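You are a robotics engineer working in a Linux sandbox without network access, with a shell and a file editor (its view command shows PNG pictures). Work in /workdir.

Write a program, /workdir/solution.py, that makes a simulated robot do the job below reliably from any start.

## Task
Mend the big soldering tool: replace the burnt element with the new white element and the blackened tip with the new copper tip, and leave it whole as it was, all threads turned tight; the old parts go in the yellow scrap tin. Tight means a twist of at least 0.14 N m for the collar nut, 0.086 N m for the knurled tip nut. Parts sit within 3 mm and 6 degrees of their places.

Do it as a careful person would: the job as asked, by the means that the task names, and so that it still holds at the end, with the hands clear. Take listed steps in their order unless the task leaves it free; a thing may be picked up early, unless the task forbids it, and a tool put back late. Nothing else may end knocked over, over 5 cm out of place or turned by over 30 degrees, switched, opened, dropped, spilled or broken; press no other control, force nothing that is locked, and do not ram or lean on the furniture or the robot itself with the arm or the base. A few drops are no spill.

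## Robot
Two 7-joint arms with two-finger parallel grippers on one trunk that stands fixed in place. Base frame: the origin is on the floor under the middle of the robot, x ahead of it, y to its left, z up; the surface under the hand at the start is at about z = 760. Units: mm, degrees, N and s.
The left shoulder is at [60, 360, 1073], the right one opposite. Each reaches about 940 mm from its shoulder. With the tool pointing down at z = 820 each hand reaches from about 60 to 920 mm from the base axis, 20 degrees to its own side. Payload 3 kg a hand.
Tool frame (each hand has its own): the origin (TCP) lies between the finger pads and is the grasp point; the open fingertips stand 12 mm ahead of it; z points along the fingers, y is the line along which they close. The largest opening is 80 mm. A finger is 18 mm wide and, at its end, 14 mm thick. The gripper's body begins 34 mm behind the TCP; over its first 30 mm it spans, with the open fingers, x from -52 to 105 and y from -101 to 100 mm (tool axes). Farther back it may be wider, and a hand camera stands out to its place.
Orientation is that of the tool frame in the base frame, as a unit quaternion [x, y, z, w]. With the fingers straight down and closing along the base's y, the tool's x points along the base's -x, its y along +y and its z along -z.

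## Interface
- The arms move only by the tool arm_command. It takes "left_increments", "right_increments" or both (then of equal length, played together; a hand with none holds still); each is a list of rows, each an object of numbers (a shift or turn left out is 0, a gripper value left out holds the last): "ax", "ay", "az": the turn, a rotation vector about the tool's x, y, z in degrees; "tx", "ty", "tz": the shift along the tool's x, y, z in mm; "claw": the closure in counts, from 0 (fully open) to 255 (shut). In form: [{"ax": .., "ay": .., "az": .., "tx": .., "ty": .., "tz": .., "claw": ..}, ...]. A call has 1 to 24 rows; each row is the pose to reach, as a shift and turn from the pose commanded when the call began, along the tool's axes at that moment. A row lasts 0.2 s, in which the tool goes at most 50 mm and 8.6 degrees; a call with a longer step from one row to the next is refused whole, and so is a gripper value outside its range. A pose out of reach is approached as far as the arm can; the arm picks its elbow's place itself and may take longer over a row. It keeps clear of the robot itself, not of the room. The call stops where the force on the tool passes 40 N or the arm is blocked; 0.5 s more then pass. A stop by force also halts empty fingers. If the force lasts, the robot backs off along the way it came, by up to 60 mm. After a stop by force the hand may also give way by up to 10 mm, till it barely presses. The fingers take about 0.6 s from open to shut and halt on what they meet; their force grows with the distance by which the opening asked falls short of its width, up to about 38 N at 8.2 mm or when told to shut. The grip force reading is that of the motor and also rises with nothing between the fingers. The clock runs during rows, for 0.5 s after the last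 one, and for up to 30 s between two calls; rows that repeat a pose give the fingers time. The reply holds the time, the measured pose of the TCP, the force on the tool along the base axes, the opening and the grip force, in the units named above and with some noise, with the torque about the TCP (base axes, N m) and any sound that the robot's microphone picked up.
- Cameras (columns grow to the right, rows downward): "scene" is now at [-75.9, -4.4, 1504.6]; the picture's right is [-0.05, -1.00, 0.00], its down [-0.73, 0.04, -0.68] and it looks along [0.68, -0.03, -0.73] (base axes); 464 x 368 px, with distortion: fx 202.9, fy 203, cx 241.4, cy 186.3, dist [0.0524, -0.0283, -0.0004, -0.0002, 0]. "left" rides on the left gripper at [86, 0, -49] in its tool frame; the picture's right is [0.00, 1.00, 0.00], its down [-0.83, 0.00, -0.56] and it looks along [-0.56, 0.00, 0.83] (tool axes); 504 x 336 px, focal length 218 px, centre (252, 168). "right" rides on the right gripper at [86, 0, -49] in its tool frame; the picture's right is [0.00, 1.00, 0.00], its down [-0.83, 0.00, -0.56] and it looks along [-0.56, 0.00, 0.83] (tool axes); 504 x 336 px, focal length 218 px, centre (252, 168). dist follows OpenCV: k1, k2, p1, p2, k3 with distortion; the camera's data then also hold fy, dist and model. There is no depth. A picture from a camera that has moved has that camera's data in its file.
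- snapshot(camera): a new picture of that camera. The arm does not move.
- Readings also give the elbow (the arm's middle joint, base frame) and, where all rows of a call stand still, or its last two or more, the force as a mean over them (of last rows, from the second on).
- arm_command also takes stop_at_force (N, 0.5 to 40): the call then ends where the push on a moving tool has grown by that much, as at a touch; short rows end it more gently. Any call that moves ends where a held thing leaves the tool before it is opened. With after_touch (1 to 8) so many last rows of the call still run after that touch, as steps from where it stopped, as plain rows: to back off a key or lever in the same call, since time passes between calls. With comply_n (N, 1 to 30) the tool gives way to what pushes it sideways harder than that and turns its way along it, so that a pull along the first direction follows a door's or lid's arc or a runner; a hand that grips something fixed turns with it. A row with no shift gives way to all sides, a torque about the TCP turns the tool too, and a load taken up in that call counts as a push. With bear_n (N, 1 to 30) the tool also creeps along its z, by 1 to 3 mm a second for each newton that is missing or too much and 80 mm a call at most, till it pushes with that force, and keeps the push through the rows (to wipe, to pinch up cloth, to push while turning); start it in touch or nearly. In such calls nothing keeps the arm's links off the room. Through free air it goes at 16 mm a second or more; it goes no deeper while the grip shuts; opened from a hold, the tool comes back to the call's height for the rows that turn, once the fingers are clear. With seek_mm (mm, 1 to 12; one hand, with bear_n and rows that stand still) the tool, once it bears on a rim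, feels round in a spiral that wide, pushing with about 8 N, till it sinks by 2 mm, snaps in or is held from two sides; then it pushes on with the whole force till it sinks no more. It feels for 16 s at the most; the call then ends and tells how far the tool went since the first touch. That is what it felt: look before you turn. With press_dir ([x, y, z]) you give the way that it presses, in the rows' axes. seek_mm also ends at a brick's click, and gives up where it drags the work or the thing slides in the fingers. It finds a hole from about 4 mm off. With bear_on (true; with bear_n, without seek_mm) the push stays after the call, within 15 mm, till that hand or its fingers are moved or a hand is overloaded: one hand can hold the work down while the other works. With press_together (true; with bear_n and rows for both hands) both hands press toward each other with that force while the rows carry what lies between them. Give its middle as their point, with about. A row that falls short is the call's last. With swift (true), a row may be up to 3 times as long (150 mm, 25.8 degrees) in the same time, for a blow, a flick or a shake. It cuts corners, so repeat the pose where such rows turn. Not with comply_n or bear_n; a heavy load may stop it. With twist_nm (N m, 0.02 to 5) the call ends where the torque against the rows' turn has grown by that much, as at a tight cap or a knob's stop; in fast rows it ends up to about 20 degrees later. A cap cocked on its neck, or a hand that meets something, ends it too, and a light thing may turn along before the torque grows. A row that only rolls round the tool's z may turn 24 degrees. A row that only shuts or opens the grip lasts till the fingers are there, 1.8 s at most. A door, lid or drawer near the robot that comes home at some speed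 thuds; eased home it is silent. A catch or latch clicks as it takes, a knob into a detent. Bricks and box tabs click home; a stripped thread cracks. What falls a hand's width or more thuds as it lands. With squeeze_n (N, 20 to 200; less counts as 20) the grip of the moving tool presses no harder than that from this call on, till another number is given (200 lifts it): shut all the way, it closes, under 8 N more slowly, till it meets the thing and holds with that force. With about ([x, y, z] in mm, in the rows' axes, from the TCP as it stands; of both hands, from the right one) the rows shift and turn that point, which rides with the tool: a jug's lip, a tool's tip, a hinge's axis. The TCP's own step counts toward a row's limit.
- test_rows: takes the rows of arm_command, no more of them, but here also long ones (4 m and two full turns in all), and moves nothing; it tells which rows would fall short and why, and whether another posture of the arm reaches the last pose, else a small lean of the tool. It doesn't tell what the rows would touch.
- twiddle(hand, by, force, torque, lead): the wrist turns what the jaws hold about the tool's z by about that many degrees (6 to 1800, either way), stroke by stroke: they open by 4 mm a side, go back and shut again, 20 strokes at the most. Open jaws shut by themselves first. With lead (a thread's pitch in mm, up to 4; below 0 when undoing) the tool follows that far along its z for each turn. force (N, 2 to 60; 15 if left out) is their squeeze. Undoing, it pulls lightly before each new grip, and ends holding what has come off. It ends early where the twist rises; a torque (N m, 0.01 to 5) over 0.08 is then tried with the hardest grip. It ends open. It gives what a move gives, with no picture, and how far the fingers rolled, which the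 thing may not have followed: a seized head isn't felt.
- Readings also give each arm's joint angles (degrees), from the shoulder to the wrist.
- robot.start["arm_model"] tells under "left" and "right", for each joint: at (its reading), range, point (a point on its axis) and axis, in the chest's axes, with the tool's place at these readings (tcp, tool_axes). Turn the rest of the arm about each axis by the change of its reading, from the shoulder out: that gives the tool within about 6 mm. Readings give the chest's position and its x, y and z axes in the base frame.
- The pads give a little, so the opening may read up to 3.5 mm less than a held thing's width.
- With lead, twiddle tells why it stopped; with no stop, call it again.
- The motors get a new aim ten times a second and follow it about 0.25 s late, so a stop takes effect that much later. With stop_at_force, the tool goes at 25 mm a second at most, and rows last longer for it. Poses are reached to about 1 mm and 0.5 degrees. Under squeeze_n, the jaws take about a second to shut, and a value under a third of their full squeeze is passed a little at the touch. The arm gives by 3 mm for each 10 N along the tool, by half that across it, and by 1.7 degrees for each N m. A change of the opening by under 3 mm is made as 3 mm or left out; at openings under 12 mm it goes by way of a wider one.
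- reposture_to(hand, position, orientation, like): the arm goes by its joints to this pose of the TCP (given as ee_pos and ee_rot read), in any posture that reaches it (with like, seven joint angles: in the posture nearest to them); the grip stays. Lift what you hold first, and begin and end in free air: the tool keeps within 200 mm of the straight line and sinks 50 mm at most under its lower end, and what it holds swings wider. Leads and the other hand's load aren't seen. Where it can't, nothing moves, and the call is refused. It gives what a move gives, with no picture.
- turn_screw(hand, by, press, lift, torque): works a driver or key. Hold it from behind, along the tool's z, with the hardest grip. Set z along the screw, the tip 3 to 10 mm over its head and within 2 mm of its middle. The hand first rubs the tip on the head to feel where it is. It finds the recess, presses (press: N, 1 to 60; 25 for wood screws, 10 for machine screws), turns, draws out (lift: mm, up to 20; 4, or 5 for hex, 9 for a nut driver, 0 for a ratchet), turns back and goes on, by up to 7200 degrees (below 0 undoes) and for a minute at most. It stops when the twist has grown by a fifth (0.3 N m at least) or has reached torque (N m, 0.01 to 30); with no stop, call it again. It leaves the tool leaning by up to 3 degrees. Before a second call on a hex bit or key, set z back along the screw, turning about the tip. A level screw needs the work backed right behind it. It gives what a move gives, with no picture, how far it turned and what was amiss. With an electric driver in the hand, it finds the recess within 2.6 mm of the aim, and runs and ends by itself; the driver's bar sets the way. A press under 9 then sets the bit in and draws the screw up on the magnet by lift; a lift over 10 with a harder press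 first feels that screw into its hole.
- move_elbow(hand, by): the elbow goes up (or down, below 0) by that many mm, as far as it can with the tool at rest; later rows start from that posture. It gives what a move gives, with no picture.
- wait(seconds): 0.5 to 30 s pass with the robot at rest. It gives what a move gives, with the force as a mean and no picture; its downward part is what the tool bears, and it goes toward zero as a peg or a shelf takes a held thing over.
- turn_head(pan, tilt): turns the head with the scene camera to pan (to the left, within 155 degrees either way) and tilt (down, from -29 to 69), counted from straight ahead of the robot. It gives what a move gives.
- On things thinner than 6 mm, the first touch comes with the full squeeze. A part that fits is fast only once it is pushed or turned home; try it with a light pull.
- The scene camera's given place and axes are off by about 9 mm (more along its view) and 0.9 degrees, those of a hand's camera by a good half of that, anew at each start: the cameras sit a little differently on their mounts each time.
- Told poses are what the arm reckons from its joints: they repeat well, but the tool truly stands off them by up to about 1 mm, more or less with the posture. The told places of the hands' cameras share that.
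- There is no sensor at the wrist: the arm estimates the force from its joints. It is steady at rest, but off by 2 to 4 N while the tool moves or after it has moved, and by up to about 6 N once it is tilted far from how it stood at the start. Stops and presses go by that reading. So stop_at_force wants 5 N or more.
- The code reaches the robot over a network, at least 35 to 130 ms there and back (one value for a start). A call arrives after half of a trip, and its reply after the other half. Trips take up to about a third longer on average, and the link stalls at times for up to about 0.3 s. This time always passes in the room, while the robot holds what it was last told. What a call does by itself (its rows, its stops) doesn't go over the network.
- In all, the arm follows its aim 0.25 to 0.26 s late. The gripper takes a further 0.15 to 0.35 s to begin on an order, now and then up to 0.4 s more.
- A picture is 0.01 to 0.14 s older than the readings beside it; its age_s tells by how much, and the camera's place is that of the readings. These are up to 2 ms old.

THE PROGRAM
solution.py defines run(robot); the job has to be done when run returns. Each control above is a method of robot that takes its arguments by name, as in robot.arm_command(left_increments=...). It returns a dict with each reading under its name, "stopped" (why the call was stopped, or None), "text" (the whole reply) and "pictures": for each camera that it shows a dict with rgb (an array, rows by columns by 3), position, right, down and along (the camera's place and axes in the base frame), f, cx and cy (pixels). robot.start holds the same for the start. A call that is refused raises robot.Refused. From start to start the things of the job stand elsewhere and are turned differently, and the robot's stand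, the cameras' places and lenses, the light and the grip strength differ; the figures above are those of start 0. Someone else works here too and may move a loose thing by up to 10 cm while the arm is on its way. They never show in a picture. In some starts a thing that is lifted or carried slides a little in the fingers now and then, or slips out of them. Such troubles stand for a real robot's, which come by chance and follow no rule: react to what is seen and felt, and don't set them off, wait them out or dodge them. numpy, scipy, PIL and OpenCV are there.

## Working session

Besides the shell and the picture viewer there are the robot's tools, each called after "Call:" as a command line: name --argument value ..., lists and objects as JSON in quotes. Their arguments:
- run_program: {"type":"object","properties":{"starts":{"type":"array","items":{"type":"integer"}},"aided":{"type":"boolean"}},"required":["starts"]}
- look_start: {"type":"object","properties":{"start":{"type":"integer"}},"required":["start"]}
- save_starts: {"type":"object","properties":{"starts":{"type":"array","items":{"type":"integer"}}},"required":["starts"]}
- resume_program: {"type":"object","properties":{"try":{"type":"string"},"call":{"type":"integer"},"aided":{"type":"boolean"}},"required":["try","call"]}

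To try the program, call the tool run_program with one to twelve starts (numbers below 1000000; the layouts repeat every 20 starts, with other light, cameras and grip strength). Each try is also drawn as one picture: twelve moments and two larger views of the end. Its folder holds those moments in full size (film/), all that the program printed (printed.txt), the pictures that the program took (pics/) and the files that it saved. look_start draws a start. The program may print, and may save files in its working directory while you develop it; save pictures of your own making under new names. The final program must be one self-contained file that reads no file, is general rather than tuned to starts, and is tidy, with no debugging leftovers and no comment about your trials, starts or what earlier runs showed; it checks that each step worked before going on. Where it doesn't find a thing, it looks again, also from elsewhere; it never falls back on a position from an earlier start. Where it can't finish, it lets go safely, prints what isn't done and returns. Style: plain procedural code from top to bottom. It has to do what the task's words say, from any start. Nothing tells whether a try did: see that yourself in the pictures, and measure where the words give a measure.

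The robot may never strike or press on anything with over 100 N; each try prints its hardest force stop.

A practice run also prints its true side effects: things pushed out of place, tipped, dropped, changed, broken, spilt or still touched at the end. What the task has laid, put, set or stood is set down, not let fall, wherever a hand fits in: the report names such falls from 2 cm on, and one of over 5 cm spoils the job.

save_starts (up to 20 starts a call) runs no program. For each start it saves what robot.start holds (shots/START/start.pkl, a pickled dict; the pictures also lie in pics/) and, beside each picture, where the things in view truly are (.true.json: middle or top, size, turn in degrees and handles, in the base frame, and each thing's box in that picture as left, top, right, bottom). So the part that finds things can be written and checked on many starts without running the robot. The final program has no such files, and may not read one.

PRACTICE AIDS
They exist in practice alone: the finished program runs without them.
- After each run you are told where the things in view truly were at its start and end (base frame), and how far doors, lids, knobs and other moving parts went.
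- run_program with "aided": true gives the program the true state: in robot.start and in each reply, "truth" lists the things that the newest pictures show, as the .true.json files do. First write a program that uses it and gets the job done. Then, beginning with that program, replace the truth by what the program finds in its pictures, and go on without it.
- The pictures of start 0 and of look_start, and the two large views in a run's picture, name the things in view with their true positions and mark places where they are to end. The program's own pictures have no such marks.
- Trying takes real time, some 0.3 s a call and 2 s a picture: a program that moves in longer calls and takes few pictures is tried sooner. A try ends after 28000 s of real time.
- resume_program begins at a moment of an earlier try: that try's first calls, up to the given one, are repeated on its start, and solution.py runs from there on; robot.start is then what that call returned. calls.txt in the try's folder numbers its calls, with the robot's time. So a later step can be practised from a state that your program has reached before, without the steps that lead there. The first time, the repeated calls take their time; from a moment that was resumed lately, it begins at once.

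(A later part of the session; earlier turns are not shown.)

```bash
cd /workdir; cat src/c_find.py src/d_bench.py
```

```text
def yellowness(view):
    red, green, blue = np.moveaxis(np.log(view["rgb"].astype(np.float32) + 12), 2, 0)
    yellow = np.minimum(red, green) - blue
    return yellow - np.median(yellow)


def spot_tool(view, table):
    """Where on the bench a dark column with a brass nut stands on light ground, and how clearly."""
    feet = grid(600, 6.0) + [600, 0, table]
    feet = feet.reshape(201, 201, 3)
    side = np.cross(UP, feet - view["eye"])
    side /= np.linalg.norm(side, axis=2, keepdims=True)
    light = cv2.GaussianBlur(np.log(view["rgb"].astype(np.float32).mean(2) + 12), (0, 0), 0.7)
    yellow = cv2.GaussianBlur(yellowness(view), (0, 0), 0.7)

    def at(image, aside, height):
        return sample(image, project(view, feet + aside * side + height * UP), np.nan)

    brass = at(yellow, 0, 177) - np.maximum.reduce([at(yellow, -22, 177), at(yellow, 22, 177), at(yellow, 0, 120)])
    collar = (at(light, -34, 110) + at(light, 34, 110)) / 2 - np.maximum(at(light, -8, 110), at(light, 8, 110))
    stand = np.maximum(at(light, -75, 0), at(light, 75, 0)) - np.maximum(at(light, -22, 10), at(light, 22, 10))
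    clarity = np.nan_to_num(np.minimum.reduce([2 * brass, collar, stand]), nan=-1.0)
    return feet.reshape(-1, 3)[clarity.argmax()], float(clarity.max())


def spot_tin(views, around, reach=260.0):
    """The middle and heading of the yellow tin, and how well it matches."""
    step = 2.0
    side = 2 * round(reach / step) + 1
    places = (grid(reach, step) + around + 0.75 * TIN_SIZE[2] * UP).reshape(side, side, 3)
    votes = np.zeros((side, side), np.float32)
    for view in views:
        yellow = np.clip((yellowness(view) - 0.33) * 8, -1, 1)
        rows, columns = np.indices(yellow.shape) - np.array([view["cy"], view["cx"]])[:, None, None]
        yellow[(rows > 56) | (rows > 0) & (np.abs(columns) < 16)] = 0  # fingers and held part
        votes += sample(yellow, project(view, places)) / len(views)
    offsets = grid(86, step).reshape(87, 87, 3)
    best = (-1.0, None, None)
    for yaw in range(0, 180, 4):
        beyond = np.maximum(np.abs(offsets @ heading(yaw)) - TIN_SIZE[0] / 2,
                            np.abs(offsets @ heading(yaw + 90)) - TIN_SIZE[1] / 2)
        inside, margin = beyond < 0, (beyond > 0) & (beyond < 14)
        match = cv2.filter2D(votes, -1, inside / inside.sum() - 0.5 * margin / margin.sum(),
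                             borderType=cv2.BORDER_CONSTANT) / 1.5
        if match.max() > best[0]:
            best = (float(match.max()), places.reshape(-1, 3)[match.argmax()], yaw)
    return level(best[1], around[2]), best[2], best[0]


def tin_filling(view, tin, yaw):
    """How many square millimetres of the tin's floor are covered."""
    spots = grid(50, 2.0)
    spots = spots[np.abs(spots[:, 1]) <= 28]
    floor = tin + 8 * UP + spots[:, :1] * heading(yaw) + spots[:, 1:2] * heading(yaw + 90)
    yellow = sample(yellowness(view), project(view, floor[None]))
    return 4 * int(np.sum(yellow < 0.5 * np.percentile(yellow, 75)))


def warmth(view, points):
    """How much redder than blue the picture is at those points."""
    red, _, blue = np.log(sample(view["rgb"].astype(np.float32), project(view, points[None]))[0] + 12).T
    return float(np.median(red - blue))


def spot_copper(views, around):
    """The place on the bench where most pictures show an upright copper-red rod."""
    feet = (grid(300, 2.0) + around).reshape(301, 301, 3)
    votes = []
    for view in views:
        red, green, _ = np.moveaxis(np.log(view["rgb"].astype(np.float32) + 30), 2, 0)
        redness = cv2.GaussianBlur(red - green, (0, 0), 0.8)
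        votes.append(np.min([sample(redness, project(view, feet + height * UP)) for height in (24, 32, 40)], 0))
    return feet.reshape(-1, 3)[np.mean(votes, 0).argmax()]


def flattened(view, places):
    """What the picture shows at those places, less its broad shading and the fingers."""
    shade = np.log(view["rgb"].astype(np.float32) + 30)
    detail = cv2.GaussianBlur(shade, (0, 0), 1.0) - cv2.GaussianBlur(shade, (0, 0), 6)
    detail[int(view["cy"]) + 56:, 130:-130] = np.nan
    return np.ma.masked_invalid(sample(detail, project(view, places), np.nan))


def spot_changes(before, now, around, reach):
    """The places on the free bench top where the pictures show something new, clearest first."""
    side = 2 * round(reach / 2) + 1
    places = (grid(reach, 2.0) + around).reshape(side, side, 3)
    old, new = (np.ma.stack([flattened(view, places) for view in views]) for views in (before, now))
    noise, change = (abs(flats - np.ma.median(old, axis=0)).mean(3) for flats in (old, new))
    noise = cv2.GaussianBlur(np.where(noise.count(0) >= 3, np.ma.median(noise, axis=0).filled(1), 1), (0, 0), 2.0)
    quiet = (noise < 2.2 * np.percentile(noise, 10)).astype(np.uint8)
    top = cv2.dilate(cv2.erode(quiet, np.ones((9, 9))), np.ones((17, 17)))
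    change = top * cv2.GaussianBlur(change.min(0).filled(0), (0, 0), 2.0)
    peaks = (change > 0.04) & (change == cv2.dilate(change, np.ones((11, 11))))
    log("CHANGES", *["%d,%d:%.3f" % (*p[:2], c) for p, c in sorted(zip(places[peaks], change[peaks]), key=lambda e: -e[1])[:12]])  #DBG
    return places[peaks][np.argsort(-change[peaks])]


def table_height(points):
    heights = np.sort(points[np.abs(points[:, 2] - TABLE_GUESS) < 80, 2])
    near = np.abs(heights[:, None] - heights) < 3
    return float(np.median(heights[near[near.sum(1).argmax()]]))


def leaning_plane(points, table):
    """The leaflet: a point of it and its normal, which points up and towards the work."""
    points = points[points[:, 2] > table + 15]
    corners = points[np.random.default_rng(0).integers(len(points), size=(3, 1500))]
    normals = np.cross(corners[1] - corners[0], corners[2] - corners[0])
    normals /= np.linalg.norm(normals, axis=1)[:, None] + 1e-9
    near = np.abs(normals @ points.T - (normals * corners[0]).sum(1)[:, None]) < 3
    leaning = (np.abs(normals[:, 2]) > 0.2) & (np.abs(normals[:, 2]) < 0.9)
    sheet = points[near[(near.sum(1) * leaning).argmax()]]
    normal = np.linalg.svd(sheet - sheet.mean(0), full_matrices=False)[2][2]
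    return sheet.mean(0), normal * np.sign(normal[2]), len(sheet)


# ---------------------------------------------------------------- the bench

# grip: TCP over the foot; width: of the part there; seat: its foot over the bench when built in;
# lead: how far it slides on or in; pull: the most that lifting it may take.
# The barrel carries shield and collar; the head is the barrel with tip, sleeve and tip nut screwed on.
PARTS = {
    "tip nut": dict(shape="tip nut", grip=17.5, width=20.0, seat=172.0, lead=48, pull=9),
    "sleeve": dict(shape="sleeve", grip=17.5, width=11.0, seat=180.0, lead=40, pull=15),
    "old tip": dict(shape="tip", grip=36.0, width=8.0, seat=162.0, lead=16, pull=30),
    "barrel": dict(shape="barrel", grip=51.0, width=13.3, seat=116.0, lead=65, pull=12),
    "spacer": dict(shape="spacer", grip=23.5, width=27.4, seat=100.0, lead=56, pull=30),
    "old element": dict(shape="element", grip=45.0, width=8.0, seat=90.0, lead=10, pull=38),
    "new element": dict(shape="element", grip=45.0, width=8.0, seat=91.0, lead=10, pull=38),
    "new tip": dict(shape="tip", grip=37.0, width=8.0, seat=161.0, lead=16, pull=30),
    "head": dict(shape="head", grip=71.5, width=20.0, seat=116.0, lead=65, pull=12),
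}
RINGS = ("tip nut", "sleeve", "spacer")
RODS = ("old tip", "new tip", "old element", "new element")
COLLARED = ("barrel", "head")
LEANING_GRIP = (19.5, -36.0)  # only a leaning hand reaches well down the spacer with its palm clear of the element
# How a part lies on its side: the dip towards its top, and the TCP's distance from its foot for the grip.
LYING = {"tip nut": (0, 11), "sleeve": (4, 13), "spacer": (0, 10), "tip": (7.7, 37), "element": (3.5, 55),
         "barrel": (0, 57), "head": (0, 60)}
LOWEST_TCP = 16.0  # over the bench, with leaning fingers
TRAVEL = 275.0  # TCP over the bench at which every carried part clears the tool
RACK_HEIGHT = 18.0
COLLAR_FOOT = 91.0
COLLAR_TRAVEL = 7.0  # from tight to free
COLLAR_TIGHT = 0.14  # N m
COLLAR_TILT = -77.0  # a nearly level hand passes under the tip
SWING_BEGIN, SWING_MIDDLE, SWING_END = 62.0, 105.0, 152.0  # turns of that hand, clear of leaflet and joint ends
STROKE_LIFT = (SWING_END - SWING_BEGIN) / 180  # on a pitch of 2 mm
NUT_FOOT = 168.0
NUT_GRIP = 20.6  # for turning, with the palm clear of the tip
SURE_MATCH = 0.22
CLEAR_MATCH = 0.3  # calls for no second opinion
TIN_MATCH = 0.45
SEATED = 4.5  # a part that stops higher over its seat has caught on something
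# Offsets tried in turn where a part catches: along the pads, across them.
NUDGES = [(1, 0), (-1, 0), (0, 1), (0, -1), (2.2, 0), (-2.2, 0), (1.2, 1.2), (-1.2, -1.2), (1.2, -1.2), (-1.2, 1.2),
          (3.5, 0), (-3.5, 0)]
# Spots beside the stand for the parts that go back: towards the leaflet, away from the rack.
SPOTS = [(15, 180), (15, 130), (-100, 65), (-105, 0), (-60, 180), (-60, 125), (-105, 145), (-20, 155), (55, 160),
         (-105, 190), (-85, -70), (-50, -105), (-95, -130), (-45, -160)]
ROOMIEST_SPOT = (-50, 160)
HAND_ROOM = 110.0  # farther off than this, one part leaves room to grip another


def above(point, height):
    return level(point, S["table"] + height)


def on_tool(height):
    return above(S["axis"], height)


def shape_of(name):
    return SHAPES[PARTS[name]["shape"]]


def standing_shape(name):
    """The outline of a standing part, less what the rack hides."""
    if name in RODS:
        return [(radius, max(height, RACK_HEIGHT - 2)) for radius, height in shape_of(name)[1:]]
    return shape_of(name)


def lying_shape(name):
    return LYING_COLLAR if name in COLLARED else shape_of(name)


def beyond_tin(points):
    """How far points lie outside the tin, seen from above."""
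    return np.maximum(np.abs((points - S["tin"]) @ heading(S["tin yaw"])) - TIN_SIZE[0] / 2,
                      np.abs((points - S["tin"]) @ heading(S["tin yaw"] + 90)) - TIN_SIZE[1] / 2)


def clearance(point, yaw, tilt=0.0, opening=30.0, apart_from=None):
    """The least gap between the hand at that pose and what stands on the bench."""
    body = [(x, y, z) for z in (-34, -64, -100) for x in (-32, 0, 32) for y in range(-100, 101, 10)]
    body += [(x, y, z) for z in (-34, -64) for x in (-52, 50, 70, 90, 105) for y in (-30, 0, 30)]
    wrist = (-130, -160, -190) + ((-230, -270) if abs(tilt) > 40 else ())
    body += [(x, y, z) for z in wrist for x in (-50, 0, 50) for y in (-50, -20, 20, 50)]
    body += [(x, side * (opening / 2 + out), z) for x in (-9, 9) for side in (-1, 1)
             for out, z in ((0, 12), (14, 12), (18, -10), (35, -30))]
    body = point + np.array(body) @ attitude(yaw, tilt).T
    height = body[:, 2] - S["table"]
    posts = [(S["axis"], 22, 130), (S["axis"], 50, 35)] + [(hole, 22, RACK_HEIGHT) for hole in S["rack"]]
    for name, foot in [(name, on_tool(PARTS[name]["seat"])) for name in S["built in"]] + list(S["places"].items()):
        radius, length = np.max(shape_of(name), axis=0)
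        if name != apart_from:
            posts.append((foot, radius, foot[2] - S["table"] + length))
    gaps = [np.maximum(np.linalg.norm((body - foot)[:, :2], axis=1) - radius, height - top)
            for foot, radius, top in posts]
    behind = np.where((body - S["axis"]) @ heading(S["ahead"] + 90) * S["rack side"] > 100, 55, 150)
    gaps.append(S["leaflet"] + np.minimum(height * S["lean"], behind) - (body - S["axis"]) @ heading(S["ahead"]))
    if apart_from != "tin":
        gaps.append(np.maximum(beyond_tin(body), height - TIN_SIZE[2]))
    return float(np.min(gaps))


def wrist_can(yaw):
    return -90 <= yaw - S["radial"] <= 180


def wrist_turn(yaw):
    """That heading, counted from the middle of the wrist's range."""
    return S["radial"] + 45 + wrap(yaw - S["radial"] - 45)


def grips(name):
    """The ways of holding a part, best first, as TCP over its foot and tilt of the hand."""
    return ([LEANING_GRIP] if name == "spacer" else []) + [(PARTS[name]["grip"], 0.0)]


def held_tilt():
    return S["grip"][1] if S["holding"] else 0.0


def free_yaw(name, foot, grip):
    """The turn of the hand that leaves most room for that grip on a part there, or None if there is no room."""
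    point, tilt, opening = foot + grip[0] * UP, grip[1], PARTS[name]["width"] + 16
    gaps = {yaw: min(clearance(point, yaw, tilt, opening, name), clearance(point + 32 * UP, yaw, 0, opening, name), 12)
            for yaw in S["usual yaw"] + np.arange(-180, 181, 15)
            if wrist_can(yaw) and (not tilt or yaw - S["radial"] < 100)}
    yaw = max(gaps, key=lambda yaw: gaps[yaw] - 0.03 * abs(yaw - S["usual yaw"]))
    return yaw if gaps[yaw] > 2 else None


def roomy_grips(name):
    return [grip for grip in grips(name) if free_yaw(name, S["places"][name], grip) is not None]


def rise():
    """Straight up to travel height; empty fingers turn down on the way."""
    height = S["aim"][2] - S["table"]
    if abs(S["tilt"]) > 5 and height < 125:
        go(above(S["aim"], 130))
    if abs(S["tilt"]) > 1 or height < TRAVEL - 2:
        go(above(S["aim"], max(TRAVEL, height)), S["yaw"], held_tilt())


def rest():
    rise()
    go(level(S["aim"], max(S["aim"][2], REST[2] - 60)))
    go(REST, 0, 0)


def straighten_arm():
    """The shoulder winds up as the arm works. Unwind it in free air before a joint runs out."""
    if abs(S["reply"]["right_joint angles"][2]) > 25:
        rest()
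        note(S["robot"].reposture_to(hand="right", position=S["reply"]["right_ee_pos"],
                                     orientation=S["reply"]["right_ee_rot"], like=REST_POSTURE))
        dbg_move([], {"reposture": 1})  #DBG
        adopt_measured()


def over_tool(height, yaw, opening=None):
    """Bring the hand over the tool, no lower than that height, and turn it there."""
    if np.linalg.norm((S["aim"] - S["axis"])[:2]) > 5:
        rise()
    go(on_tool(max(S["aim"][2] - S["table"], height)), opening=opening)
    go(S["aim"], yaw, 0)


# ---------------------------------------------------------------- finding the things

def photo(camera="right"):
    reply = S["robot"].snapshot(camera=camera)
    listen(reply)
    dbg_snap(reply, camera)  #DBG
    return prepared(reply["pictures"][camera], S["mount"] if camera == "right" else np.zeros(6))


def look(point, yaw, tilt=0.0, **options):
    """A picture from that pose, taken at rest."""
    poses = line(point, yaw, tilt)
    why = follow(poses + poses[-1:] * 2, **options)
    if why and why != "out of reach":
        raise GiveUp(f"a move was stopped: {why}")
    return photo()


def look_round_tool():
    over_tool(242, S["radial"] + 160)
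    return [look(on_tool(242), S["radial"] + turn) for turn in (160, 70, -20)]


def park_left_arm():
    way = np.array([400.0, 400.0, 1200.0]) - S["reply"]["left_ee_pos"]
    way = Rotation.from_quat(S["reply"]["left_ee_rot"]).inv().apply(way)
    count = min(24, math.ceil(np.linalg.norm(way) / 40))
    rows = [dict(zip(("tx", "ty", "tz"), map(float, way * (k + 1) / count))) for k in range(count)]
    note(S["robot"].arm_command(left_increments=rows))


def calibrate_over(middle):
    """Find how the hand camera sits, and the bench top. Gives the pictures and the points seen in them."""
    S["radial"] = radial = bearing(middle - RIGHT_SHOULDER)
    go(above(middle, 360), radial - 60, 0, opening=80)
    aside = 60 * heading(radial + 30)
    poses = [(0, 350, -60, 0), (1, 300, -60, 0), (-1, 300, -60, 0), (0, 295, -60, 20), (0, 295, -60, -20)]
    poses += [(0, 285, turn, 0) for turn in (-85, -30, 30, 90, 150)]
    views = [look(above(middle + step * aside, height), radial + turn, tilt) for step, height, turn, tilt in poses]
    S["mount"], points = calibrate(views)
    points = points[np.linalg.norm((points - middle)[:, :2], axis=1) < 420]
    S["table"] = table_height(points)
    return [prepared(view, S["mount"]) for view in views], points


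def find_tool():
    """Find the tool and the leaflet behind it. Gives the pictures of the bench."""
    for pan in (None, 0, -30, 30):
        if pan is not None:
            rest()
            note(S["robot"].turn_head(pan=pan, tilt=45))
        middle, clarity = spot_tool(photo("scene"), S["table"])
        if clarity < 0.5:
            continue
        views, points = calibrate_over(middle)
        S["axis"], match = locate(views[-5:], SHAPES["tool"], above(middle, COLLAR_FOOT), 75)
        spot, normal, count = leaning_plane(points, S["table"])
        log("TOOL", "%.2f %.2f" % (clarity, match), count, len(points))  #DBG
        if match > SURE_MATCH and count > 20:
            break
    else:
        raise GiveUp("the soldering tool is not to be seen")
    S["radial"] = bearing(S["axis"] - RIGHT_SHOULDER)
    close = look_round_tool()
    S["axis"] = locate(close, SHAPES["tool"], S["axis"], 3)[0]
    S["nut height"] = height_of(close, NUT_ON_TOOL, on_tool(NUT_FOOT))[0]
    S["table"] = float(np.median([S["table"], S["axis"][2] - COLLAR_FOOT, S["nut height"] - NUT_FOOT]))
    S["ahead"] = bearing(-normal)
    S["leaflet"] = (spot - on_tool(0)) @ normal / (heading(S["ahead"]) @ normal)
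    S["lean"] = normal[2] / np.linalg.norm(normal[:2])
    return views


def look_all_round(name, place, heights):
    """Four pictures of a place, from as near and as low as the hand has room and reach to turn."""
    points = [above(place + shift, height) for shift in grid(200, 20.0) for height in heights]
    point = next(point for point in sorted(points, key=lambda point: point[2] + 2.2 * math.dist(point[:2], place[:2]))
                 if 280 < math.dist(point[:2], RIGHT_SHOULDER[:2]) < 740
                 and all(clearance(point, yaw, 0, 50, name) > 10 for yaw in range(0, 360, 20)))
    rise()
    straighten_arm()
    go(above(point, TRAVEL), S["radial"] - 80, 0)
    views = [look(point, S["radial"] + turn) for turn in (-80, 5, 90, 175)]
    rise()
    return views


def recognise(name, views, shape, foot, reach, axis=UP, avoid=()):
    """Locate a part. A ring matches well only if it shows its bore."""
    foot, match = locate(views, shape, foot, reach, axis=axis, avoid=avoid)
    return foot, match + (0.3 * (bore_match(views, shape, foot, axis) - 0.7) if name in RINGS else 0)


def best_pose(name, views, place, others):
    """Try the part standing, lying and on its head. Gives match, foot and axis of the pose that fits best."""
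    step, reach = (15, 21) if name in RINGS else (6 if name in RODS else 12, 35)
    shape, side = lying_shape(name), LYING[PARTS[name]["shape"]][0]

    def fallen(middle, yaw, dip, reach):
        foot, axis = resting(shape, above(middle, 0), yaw, dip)
        foot, match = recognise(name, views, shape, foot, reach, axis, others)
        return match - 0.02, foot, axis

    yaws = range(0, 180 if name in COLLARED else 360, step)
    _, foot, axis = max((fallen(place, yaw, side, reach) for yaw in yaws), key=itemgetter(0))
    poses = [fallen(foot + axis * shape[-1][1] / 2, bearing(axis) + end + turn * step / 4, side, 4)
             for end in (0, 180) for turn in range(-3, 4)]
    if name in RINGS:
        poses.append(fallen(place, 0, 90, reach))
    if name in COLLARED:  # the collar looks alike both ways and the barrel slides in it: go by the end that sticks out
        match, foot, axis = max(poses, key=itemgetter(0))
        turns = (0, 180) if name == "barrel" else (-9, 0, 9, 171, 180, 189)
        ways = [(dipping(bearing(axis) + turn, dip), 14 + dip / 2) for turn in turns for dip in (2, 10)]
        ends = [locate(views, FREE_ENDS[name], above(foot + 16 * axis - 15 * way, height), 12, 3, way)
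                for way, height in ways]
        poses = [(0.63 * (match + seen), end, way) for (end, seen), (way, _) in zip(ends, ways)]
    foot, match = recognise(name, views, standing_shape(name), above(place, 0), reach, avoid=others)
    log("INSPECT", name, place[:2], "h%.0f" % (views[0]["eye"][2] - 809), "up %.2f" % match, *["%.2f %s %.0f/%.0f;" % (m, f, bearing(a), -math.degrees(math.asin(a[2]))) for m, f, a in sorted(poses, key=lambda e: -e[0])[:1]], dbg_true(name, 0))  #DBG
    return max(poses + [(match, foot, UP)], key=itemgetter(0))


def search(name, around):
    """Look over the bench for a part that is not standing where it was expected. Gives its foot and axis."""
    others = [foot for other, foot in S["places"].items() if other != name] + [S["axis"]]
    others += [] if name in RODS else S["rack"]
    heights = [height for height in (95, 130, 175, 205, 235, TRAVEL) if height > shape_of(name)[-1][1] + 25]
    tried, best = [], (0.0, None, None)
    for centre, reach in ((around, 120), (around, 200), (S["axis"], 270)):
        views = look_all_round(name, centre, [TRAVEL])
        foot, match = locate(views, standing_shape(name), above(centre, 0), reach, avoid=others)
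        log("SEARCH", name, foot, "%.2f" % match)  #DBG
        places = [foot] if match > SURE_MATCH else []
        for place in places + list(spot_changes(S["bare bench"], views, above(centre, 0), reach)[:12]):
            apart = min(math.dist(place[:2], other[:2]) for other in others + tried)
            before_leaflet = (place - S["axis"]) @ heading(S["ahead"]) < S["leaflet"] + 15
            if best[0] < CLEAR_MATCH and apart > 14 and before_leaflet and beyond_tin(place) > 0:
                tried.append(place)
                pose = best_pose(name, look_all_round(name, place, heights), place, others)
                best = max(best, pose, key=itemgetter(0))
        if best[0] > SURE_MATCH:
            return best[1:]
    raise GiveUp(f"the {name} is not to be found on the bench")


def find_tin():
    """Find the tin from above. Gives how much of its floor is covered."""
    rise()
    sweep = [S["radial"] + turn for turn in (-60, 30, 120)]
    for centre, yaws, reach in ((S["tin"], [S["usual yaw"]], 130), (S["tin"], sweep, 200), (S["axis"], sweep, 300)):
        views = [look(above(centre, TRAVEL), yaw) for yaw in yaws]
        tin, tin_yaw, match = spot_tin(views, above(centre, 0), reach)
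        log("TIN", tin, tin_yaw, "%.2f" % match, [tin_filling(view, tin, tin_yaw) for view in views])  #DBG
        if match > TIN_MATCH:
            S["tin"], S["tin yaw"] = tin, tin_yaw
            return tin_filling(views[0], tin, tin_yaw)
    raise GiveUp("the scrap tin is not to be seen")


def survey():
    """Find the tool, the tin and the new parts."""
    S["built in"] = {"tip nut", "sleeve", "old tip", "barrel", "spacer", "old element"}
    park_left_arm()
    S["bare bench"] = views = find_tool()
    guess = spot_copper(views, on_tool(0))
    S["rack side"] = np.sign((guess - S["axis"]) @ heading(S["ahead"] + 90))
    S["usual yaw"] = S["ahead"] + 35 * S["rack side"]
    S["tin"], S["tin yaw"], match = spot_tin(views, on_tool(0))
    log("SURVEY", S["mount"], "table %.1f" % S["table"], "axis", S["axis"], "nut %.1f" % S["nut height"], "ahead %.1f leaflet %.1f" % (S["ahead"], S["leaflet"]), S["tin"], S["tin yaw"], "%.2f" % match)  #DBG
    if match < TIN_MATCH:
        find_tin()
    for name, reach in (("new tip", 8), ("new element", 60)):
        foot, match = locate(views, standing_shape(name), guess, reach, avoid=S["places"].values())
        log("NEW", name, foot, "%.2f" % match)  #DBG
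        S["places"][name] = guess = foot if match > SURE_MATCH - 0.06 else search(name, guess)[0]
    S["rack"] = [guess + hole * (S["places"]["new tip"] - guess) for hole in range(4)]


def crosswise_pose(name, foot, yaw):
    """The lowest pose over a part from which the hand can look across its gripping turn and swing back."""
    for height in (112, 145, 175, 205, 235):
        for turn in (90, -90, 70, -70):
            gaps = [clearance(above(foot, height), yaw + turn * share, 0, PARTS[name]["width"] + 16, name)
                    for share in np.linspace(0, 1, 7)]
            if height > shape_of(name)[-1][1] + 40 and wrist_can(yaw + turn) and min(gaps) > 10:
                return above(foot, height), yaw + turn
    return above(foot, TRAVEL), yaw + (90 if wrist_can(yaw + 90) else -90)


def measure(name, grip):
    """Measure from two sides where a part stands. Gives its foot and how well it matches.

    The hand ends over the part, open and turned for that grip.
    """
    shape, foot = standing_shape(name), S["places"][name]
    yaw = free_yaw(name, foot, grip)
    point, across = crosswise_pose(name, foot, yaw)
    rise()
    go(above(foot, TRAVEL), across, 0, opening=PARTS[name]["width"] + 16)
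    views = [look(point, across)]
    seen, match = locate(views, shape, foot, 8)
    log("HIGH", name, seen - foot, "%.2f" % match, point[2], across, yaw)  #DBG
    if match > SURE_MATCH - 0.04:
        go(S["aim"], yaw, 0)
        views.append(look(level(seen, foot[2] + shape[-1][1] + 36), yaw))
        seen, match = recognise(name, views, shape, level(seen, foot[2]), 4)
        log("CLOSE", name, seen, seen - foot, "%.2f" % match, dbg_true(name, seen))  #DBG
    return above(seen, 0) if abs(seen[2] - S["table"]) < 4 else seen, match
```

```bash
cd /workdir; cat src/e_parts.py
```

```text
# ---------------------------------------------------------------- handling parts

def hand_for(foot, yaw):
    """Where the TCP must be for the held part to stand at foot."""
    return foot - attitude(yaw, held_tilt()) @ S["held foot"]


def held_foot():
    return S["pos"] + S["rot"] @ S["held foot"]


def release():
    jaws(min(S["width"] + 16, 80))


def leave_spacer():
    """The spacer can ride up inside the collar. Shake it down while it is still threaded on the element."""
    for _ in range(5):
        follow([(S["aim"] - depth * UP, S["yaw"], 0) for depth in (14, 0, 14, 0, 14, 0, 0, 0)])
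        view = photo()
        ring = np.array([heading(bearing(view["eye"] - S["axis"]) + turn) for turn in range(-40, 41, 10)])
        log("SPACER", "%.2f" % (warmth(view, on_tool(107) + 14 * ring) - warmth(view, on_tool(92) + 19 * ring)))  #DBG
        if warmth(view, on_tool(107) + 14 * ring) > warmth(view, on_tool(92) + 19 * ring) + 0.1:
            return
    S["built in"].discard("spacer")


def lean_in(name, poses):
    """Bring the hand down over the first of these poses that has room and is in reach. Gives it, or None."""
    for point, yaw, tilt in poses:
        route = [(above(point, TRAVEL), (S["yaw"] + yaw) / 2, 0), (above(point, TRAVEL), yaw, 0),
                 (above(point, 205), yaw, tilt), (point + 55 * UP, yaw, tilt), (point - 5 * UP, yaw, tilt)]
        if wrist_can(yaw) and clearance(point, yaw, tilt, PARTS[name]["width"] + 16, name) > 4 and in_reach(route):
            if not any(move(*pose) for pose in route[1:-1]) and in_reach(line(*route[-1], step=10)):
                return point, yaw, tilt
            rise()
            straighten_arm()
    return None


def pinches(name, axis):
    """The turns and tilts of the hand for gripping a fallen part, best first: leaning towards its top."""
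    tilts, turns = (32, -48, 20, -30), (180, 0, 90, 270) if name in RINGS else (180, 0)
    kinds = [[(180 * (tilt > 0), tilt) for tilt in tilts], [(turn, 0) for turn in turns]]
    askew = (0, 12, -12)
    if name not in COLLARED:
        kinds.append([(turn, tilt) for tilt in tilts[::-1] for turn in turns])
        askew = range(0, 360, 30) if axis[2] < -0.5 else askew + (25, -25)
    return [(wrist_turn(bearing(axis) + turn + off), tilt) for kind in kinds for off in askew for turn, tilt in kind]


def pinch(name, point, axis):
    """Grip a fallen part. Tells what was amiss: "hemmed in", "missed" or None."""
    opening = PARTS[name]["width"] + 16
    rise()
    straighten_arm()
    jaws(opening)
    pose = lean_in(name, [(point, yaw, tilt) for yaw, tilt in pinches(name, axis)])
    if pose is None:
        return "hemmed in"
    right = shape_of(name)[-1][1] if abs(heading(pose[1] + 90) @ axis) > 0.7 else PARTS[name]["width"]
    settle(point + 35 * UP, *pose[1:])
    touch_down(S["table"] + LOWEST_TCP - 3)
    width = jaws(0) if S["pos"][2] - S["table"] < LOWEST_TCP + 5 else 80
    log("PINCH", name, "%.1f" % (S["pos"][2] - S["table"]), width, S["yaw"], S["tilt"], "axis %.0f" % bearing(axis))  #DBG
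    if -2.5 < width - right < 7:  # wider if it is held askew
        S["holding"] = name
        return None
    jaws(opening)
    go(S["aim"] + 35 * UP)
    rise()
    return "missed"


def stand_up(name, foot, axis):
    """Take up a fallen part, lean the hand the other way and set the part down. Tells what was amiss, or None.

    A part on its head comes to lie on its side; one that the hand could not lean to is only laid on a free spot.
    """
    shape, along = lying_shape(name), LYING[PARTS[name]["shape"]][1]
    point = foot + along * axis
    trouble = pinch(name, above(point, LOWEST_TCP), axis)
    if trouble:
        return trouble
    dip = -math.degrees(math.asin(axis[2]))
    axis = dipping(bearing(axis) + wrap(S["yaw"] - bearing(axis), 90), dip)  # as the jaws have turned it
    turn = (90 + dip) * (round(heading(S["yaw"]) @ axis) if dip < 30 else -np.sign(S["tilt"]))
    tilt = np.clip(S["tilt"] + turn, *((-48, 32) if name in RINGS else (-75, 45)))
    rights = abs(tilt - S["tilt"]) > (83 if name in RODS else 60)
    tilt = tilt if rights else S["tilt"]
    swing = attitude(S["yaw"], tilt) @ S["rot"].T
    middle, axis = swing @ (point + axis * (shape[-1][1] / 2 - along) - S["pos"]), swing @ axis
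    under = resting(shape, np.zeros(3), 0, -math.degrees(math.asin(axis[2])))[0][2] + axis[2] * shape[-1][1] / 2
    S["held foot"] = attitude(S["yaw"], tilt).T @ (middle - under * UP)
    S["grip"] = (max(under - middle[2], LOWEST_TCP), 0.0)
    yaws = [S["radial"] + turn for turn in (90, 60, 120, -90, -60, 30, 150, 0, -30)]
    if not rights:  # a heading from which it can be taken with a leaning hand
        yaws = [wrist_turn(S["yaw"] - bearing(axis) + S["ahead"] - S["rack side"] * turn)
                for turn in (60, 30, 90, 0, 150, 180, -30)]
    go(S["aim"] + 40 * UP, step=5)
    rise()
    S["places"].pop(name)
    spots = [*filter(is_free, S["rack"] if rights and name in RODS else []), *free_spots(name in COLLARED or not rights)]
    if lean_in(name, [(above(spot, S["grip"][0]) - level(attitude(yaw, tilt) @ S["held foot"], 0), yaw, tilt)
                      for spot in spots for yaw in yaws]) is None:
        raise GiveUp(f"there is no room to stand the {name} up")
    touch_down(S["aim"][2] - 85)
    log("STOOD", name, "%.1f %.1f" % (S["pos"][2] - S["table"], S["grip"][0]), S["pos"][:2], "%.0f %.0f" % (S["yaw"], tilt), dbg_true(name, held_foot()))  #DBG
    S["places"][name] = above(held_foot(), 0)
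    release()
    go(S["aim"] + 60 * UP, step=10)
    rise()
    return None


def find_again(name):
    """Bring the open hand over a part on the bench, and choose its grip. Tells what was amiss, or None.

    A part that is not seen there is looked for, and stood up if it has fallen over.
    """
    for searched in (False, True):
        roomy = roomy_grips(name)
        if roomy and name not in S["fallen"]:
            foot, match = measure(name, roomy[0])
            if match > (SURE_MATCH if searched else CLEAR_MATCH):
                S["places"][name], S["grip"] = foot, roomy[0]
                return None
        if searched:
            return "unclear" if roomy else "hemmed in"
        foot, axis = search(name, S["places"][name])
        if axis[2] < 0.5:
            S["places"][name] = above(foot + axis * lying_shape(name)[-1][1] / 2, 0)
            S["fallen"].add(name)
            return stand_up(name, foot, axis) or "stood up"
        S["places"][name] = foot
        S["fallen"].discard(name)
        straighten_arm()


def take(name):
    """Grip a part and lift it to travel height. Tells what was amiss, such as "missed" or "stuck", or None."""
    part = PARTS[name]
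    opening = part["width"] + 16
    straighten_arm()
    if name in S["places"]:
        trouble = find_again(name)
        if trouble:
            return trouble
        foot, yaw = S["places"][name], S["yaw"]
    else:
        foot, yaw, S["grip"] = on_tool(part["seat"]), S["usual yaw"], grips(name)[0]
        over_tool(part["seat"] + part["grip"] + 30, yaw, opening)
    point, tilt = foot + S["grip"][0] * UP, S["grip"][1]
    settle(point + 22 * UP, yaw, tilt)
    blocked = move(point, yaw, tilt, step=5, stop_at_force=8)
    if blocked or abs(jaws(0) - part["width"]) > 2.2:
        log("MISSED", name, blocked, S["width"])  #DBG
        jaws(opening)
        rise()
        return "missed"
    S["holding"] = name
    S["held foot"] = S["rot"].T @ (foot - S["pos"]) * [1, 0, 1]
    dbg_held("grip")  #DBG
    start = S["aim"]
    for height, step in ((6, 1), (38, 4)):
        if move(start + height * UP, step=step, stop_at_force=part["pull"]):
            log("STUCK", name, S["pos"] - start)  #DBG
            move(start, step=1.25, stop_at_force=part["pull"] + 5)
            jaws(opening)
            return "stuck"
    if name in COLLARED and name not in S["places"]:
        leave_spacer()
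    go(above(start, TRAVEL), step=25)
    S["places"].pop(name, None)
    S["built in"].discard(name)
    return None


def check_hold():
    """See whether the part has slid in the fingers, and allow for it. Gives the picture."""
    shape = shape_of(S["holding"])
    if S["holding"] in COLLARED:
        shape = HANGING_COLLAR + shape[3:]
    view = look(S["aim"], S["yaw"], held_tilt())
    height, match = height_of([view], shape, held_foot() - 11 * UP, 14)
    log("HOLD", S["holding"], "%.1f %.2f" % (held_foot()[2] - height, match))  #DBG
    if match > height_of([view], shape, held_foot(), 2.5)[1] + 0.05:
        S["held foot"] += S["rot"][2] * (height - held_foot()[2])
    dbg_held("look")  #DBG
    return view


def lower(foot, yaw, lead):
    """Bring the held part down by touch. Gives how far it stopped above foot."""
    point = hand_for(foot, yaw)
    go(level(point, S["aim"][2]), yaw, held_tilt())
    go(point + (lead + 32) * UP)
    adopt_measured()
    settle(point + (lead + 20) * UP, yaw, held_tilt())
    if not move(point + 3 * UP, step=1.25, stop_at_force=6):
        move(point - 16 * UP, step=1, stop_at_force=5)
    dbg_held("down %.1f" % (S["pos"][2] - point[2]))  #DBG
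    return S["pos"][2] - point[2]


def is_free(spot):
    gaps = [np.linalg.norm((spot - other)[:2]) for other in S["places"].values()]
    return min(gaps, default=99) > 38 and beyond_tin(spot) > 28


def free_spots(roomiest_first):
    spots = [on_tool(0) + forward * heading(S["ahead"]) - aside * S["rack side"] * heading(S["ahead"] + 90)
             for forward, aside in [ROOMIEST_SPOT] * roomiest_first + SPOTS]
    return filter(is_free, spots)


def park(name, clear_of=None):
    """Stand the held part on a free spot beside the stand, if need be well clear of another part."""
    for foot in free_spots(name in COLLARED):
        yaw = free_yaw(name, foot, S["grip"])
        if yaw is None or clear_of and np.linalg.norm(foot - S["places"][clear_of]) < HAND_ROOM:
            continue
        go(above(foot, TRAVEL), yaw, held_tilt())
        tin, tin_yaw, match = spot_tin([check_hold()], foot, 130)
        if match > TIN_MATCH and np.linalg.norm(tin - foot) < 110:
            S["tin"], S["tin yaw"] = tin, tin_yaw
        yaw, hanging = free_yaw(name, foot, S["grip"]), 26 if name in COLLARED else 0
        if is_free(foot) and yaw is not None and -13 < lower(foot, yaw, hanging) < (11 if hanging else 14):
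            S["places"][name] = above(held_foot(), 0)
            release()
            rise()
            return True
        rise()
    raise GiveUp(f"there is no free spot for the {name}")


def feel_in(name, yaw):
    """Lower the held part onto its seat, feeling for the way where it catches. Tells whether it got there."""
    foot = on_tool(PARTS[name]["seat"])
    seated = 12 if name in COLLARED else SEATED  # from there on the collar is on its thread: no lifting
    high = lower(foot, yaw, PARTS[name]["lead"])
    for forward, aside in NUDGES:
        if high < seated:
            break
        log("CAUGHT", name, "%.1f" % high)  #DBG
        if name in RINGS:
            down = list(map(float, -S["aim_rot"][2]))
            send([{}, {}], (S["aim"], S["aim_rot"], yaw, held_tilt()), bear_n=8, seek_mm=3, press_dir=down)
            adopt_measured()
        if held_foot()[2] - foot[2] > high - 3:
            point = hand_for(foot + forward * heading(yaw) + aside * heading(yaw + 90), yaw)
            go(S["aim"] + 5 * UP, step=2.5)
            settle(level(point, S["aim"][2]), yaw, held_tilt())
        move(level(S["aim"], hand_for(foot, yaw)[2] - 8), step=1, stop_at_force=5)
        high = held_foot()[2] - foot[2]
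        dbg_held("again %.1f" % high)  #DBG
    return -6 < high < seated


def build_in(name):
    """Put the held part in its place on the tool. Tells whether it is seen there."""
    seat, shape, yaw = PARTS[name]["seat"], shape_of(name), S["usual yaw"]
    go(on_tool(TRAVEL), yaw, held_tilt())
    check_hold()
    if not feel_in(name, yaw):
        go(on_tool(TRAVEL), step=10)
        park(name)
        return False
    release()
    over = on_tool(seat + shape[-1][1] + 45)
    go(over)
    for turn in (0, 70):
        match = height_of([look(over, yaw + turn)], shape, on_tool(seat), 4)[1]
        log("BUILT", name, "0 %.2f" % match, dbg_true(name, on_tool(seat)))  #DBG
        if match > 0.08:
            S["built in"].add(name)
            return True
    return False


def press_element():
    """Push the element into its catch with the shut fingertips."""
    top = PARTS["new element"]["seat"] + shape_of("new element")[-1][1] + 12
    over_tool(top + 30, S["usual yaw"])
    jaws(0)
    for _ in range(3):
        settle(on_tool(top + 10), S["usual yaw"])
        if not move(on_tool(top - 10), step=1, stop_at_force=5):
            raise GiveUp("the white element is not in its socket")
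        move(S["aim"] - 18 * UP, step=0.8, stop_at_force=31)
        go(on_tool(top + 25), step=5)
        if not S["popped"]:
            return


def tin_approach(length):
    """A leaning pose of the hand from which a rod tips over along the tin, and that the arm can take."""
    choices = []
    for turn in (0, 10, -10, 20, -20, 30, -30):
        for yaw in S["tin yaw"] + turn + 180 * np.arange(-2, 3):
            for tilt in (-30, -20):
                point = S["tin"] + 4 * UP - 25 * heading(yaw) - length * attitude(yaw, tilt)[:, 2]
                gap = clearance(point, yaw, tilt, apart_from="tin")
                if wrist_can(yaw) and gap > 6:
                    choices.append((min(gap, 25) - 0.2 * abs(turn) - 0.5 * (tilt + 30), point, yaw, tilt))
    for _, point, yaw, tilt in sorted(choices, key=lambda choice: -choice[0]):
        route = [(above(point, TRAVEL), (S["yaw"] + yaw) / 2, 0), (above(point, TRAVEL), yaw, 0),
                 (above(point, 205), yaw, tilt / 2), (above(point, 135), yaw, tilt), (point, yaw, tilt)]
        if in_reach(route):
            return point, yaw, tilt
    raise GiveUp("the scrap tin cannot be reached")


def more_in_tin():
    """Tells whether another part has come to lie in the tin."""
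    for _ in range(2):
        filling = find_tin()
        if filling > S["scrap"] + 100:
            S["scrap"] = filling
            return True
    return False


def scrap(name):
    """Lay the held rod into the tin."""
    for allowed in (16, 30, 30, 30):
        find_tin()
        check_hold()
        point, yaw, tilt = tin_approach(S["held foot"][2])
        go(above(point, TRAVEL), yaw, 0)
        tin, tin_yaw, match = spot_tin([look(above(point, 130), yaw, tilt)], S["tin"], 130)
        log("TIN2", tin - S["tin"], tin_yaw, "%.2f" % match, yaw, tilt)  #DBG
        if match > 0.25 and np.linalg.norm(tin - S["tin"]) < 14 and abs(wrap(tin_yaw - S["tin yaw"], 180)) < 15:
            if not move(point + 20 * UP, step=5, stop_at_force=6):
                move(point - 8 * UP, step=1, stop_at_force=5)
            log("TIN3", S["pos"] - point)  #DBG
            if S["pos"][2] - point[2] < allowed:
                jaws(30)
                if not more_in_tin():
                    S["doubts"].append(f"the {name} is not to be seen in the tin")
                return True
    raise GiveUp("the way into the scrap tin is blocked")


def make_room(name):
    """Set aside the tallest of the parts that stand round this one."""
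    near = [other for other, foot in S["places"].items() if other not in RODS + (name,) and roomy_grips(other)
            and np.linalg.norm(foot - S["places"][name]) < HAND_ROOM]
    log("MAKE ROOM", name, near)  #DBG
    if not near:
        raise GiveUp(f"there is no room for the hand round the {name}")
    transfer(max(near, key=lambda other: shape_of(other)[-1][1]), lambda other: park(other, name))


def transfer(name, deliver, loosen=None):
    """Take a part and deliver it; after a slip, find it and begin again."""
    troubles = []
    for _ in range(12):
        try:
            troubles.append(take(name))
            if troubles[-1] is None and deliver(name):
                return
        except Dropped:
            log("DROPPED", name, S["pos"], dbg_true(name, S["pos"]))  #DBG
            troubles.append("dropped")
            if np.linalg.norm((S["pos"] - S["axis"])[:2]) > 12:
                S["places"][name] = above(held_foot(), 0)
                S["fallen"].add(name)
            else:
                S["places"].pop(name, None)
            jaws(PARTS[name]["width"] + 16)
            rise()
            if deliver is scrap and more_in_tin():
                S["places"].pop(name, None)
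                return
        if troubles[-1] == "hemmed in":
            make_room(name)
        if troubles[-1] == "stuck" and name not in S["places"]:
            if deliver is build_in:  # it has slipped onto its seat, and its thread has caught
                S["built in"].add(name)
                return
            if loosen:
                loosen()
        if troubles[-2:] == ["missed", "missed"]:
            S["places"].setdefault(name, on_tool(0))
            S["fallen"].add(name)
            S["built in"].discard(name)
    raise GiveUp(f"the {name} could not be moved")
```

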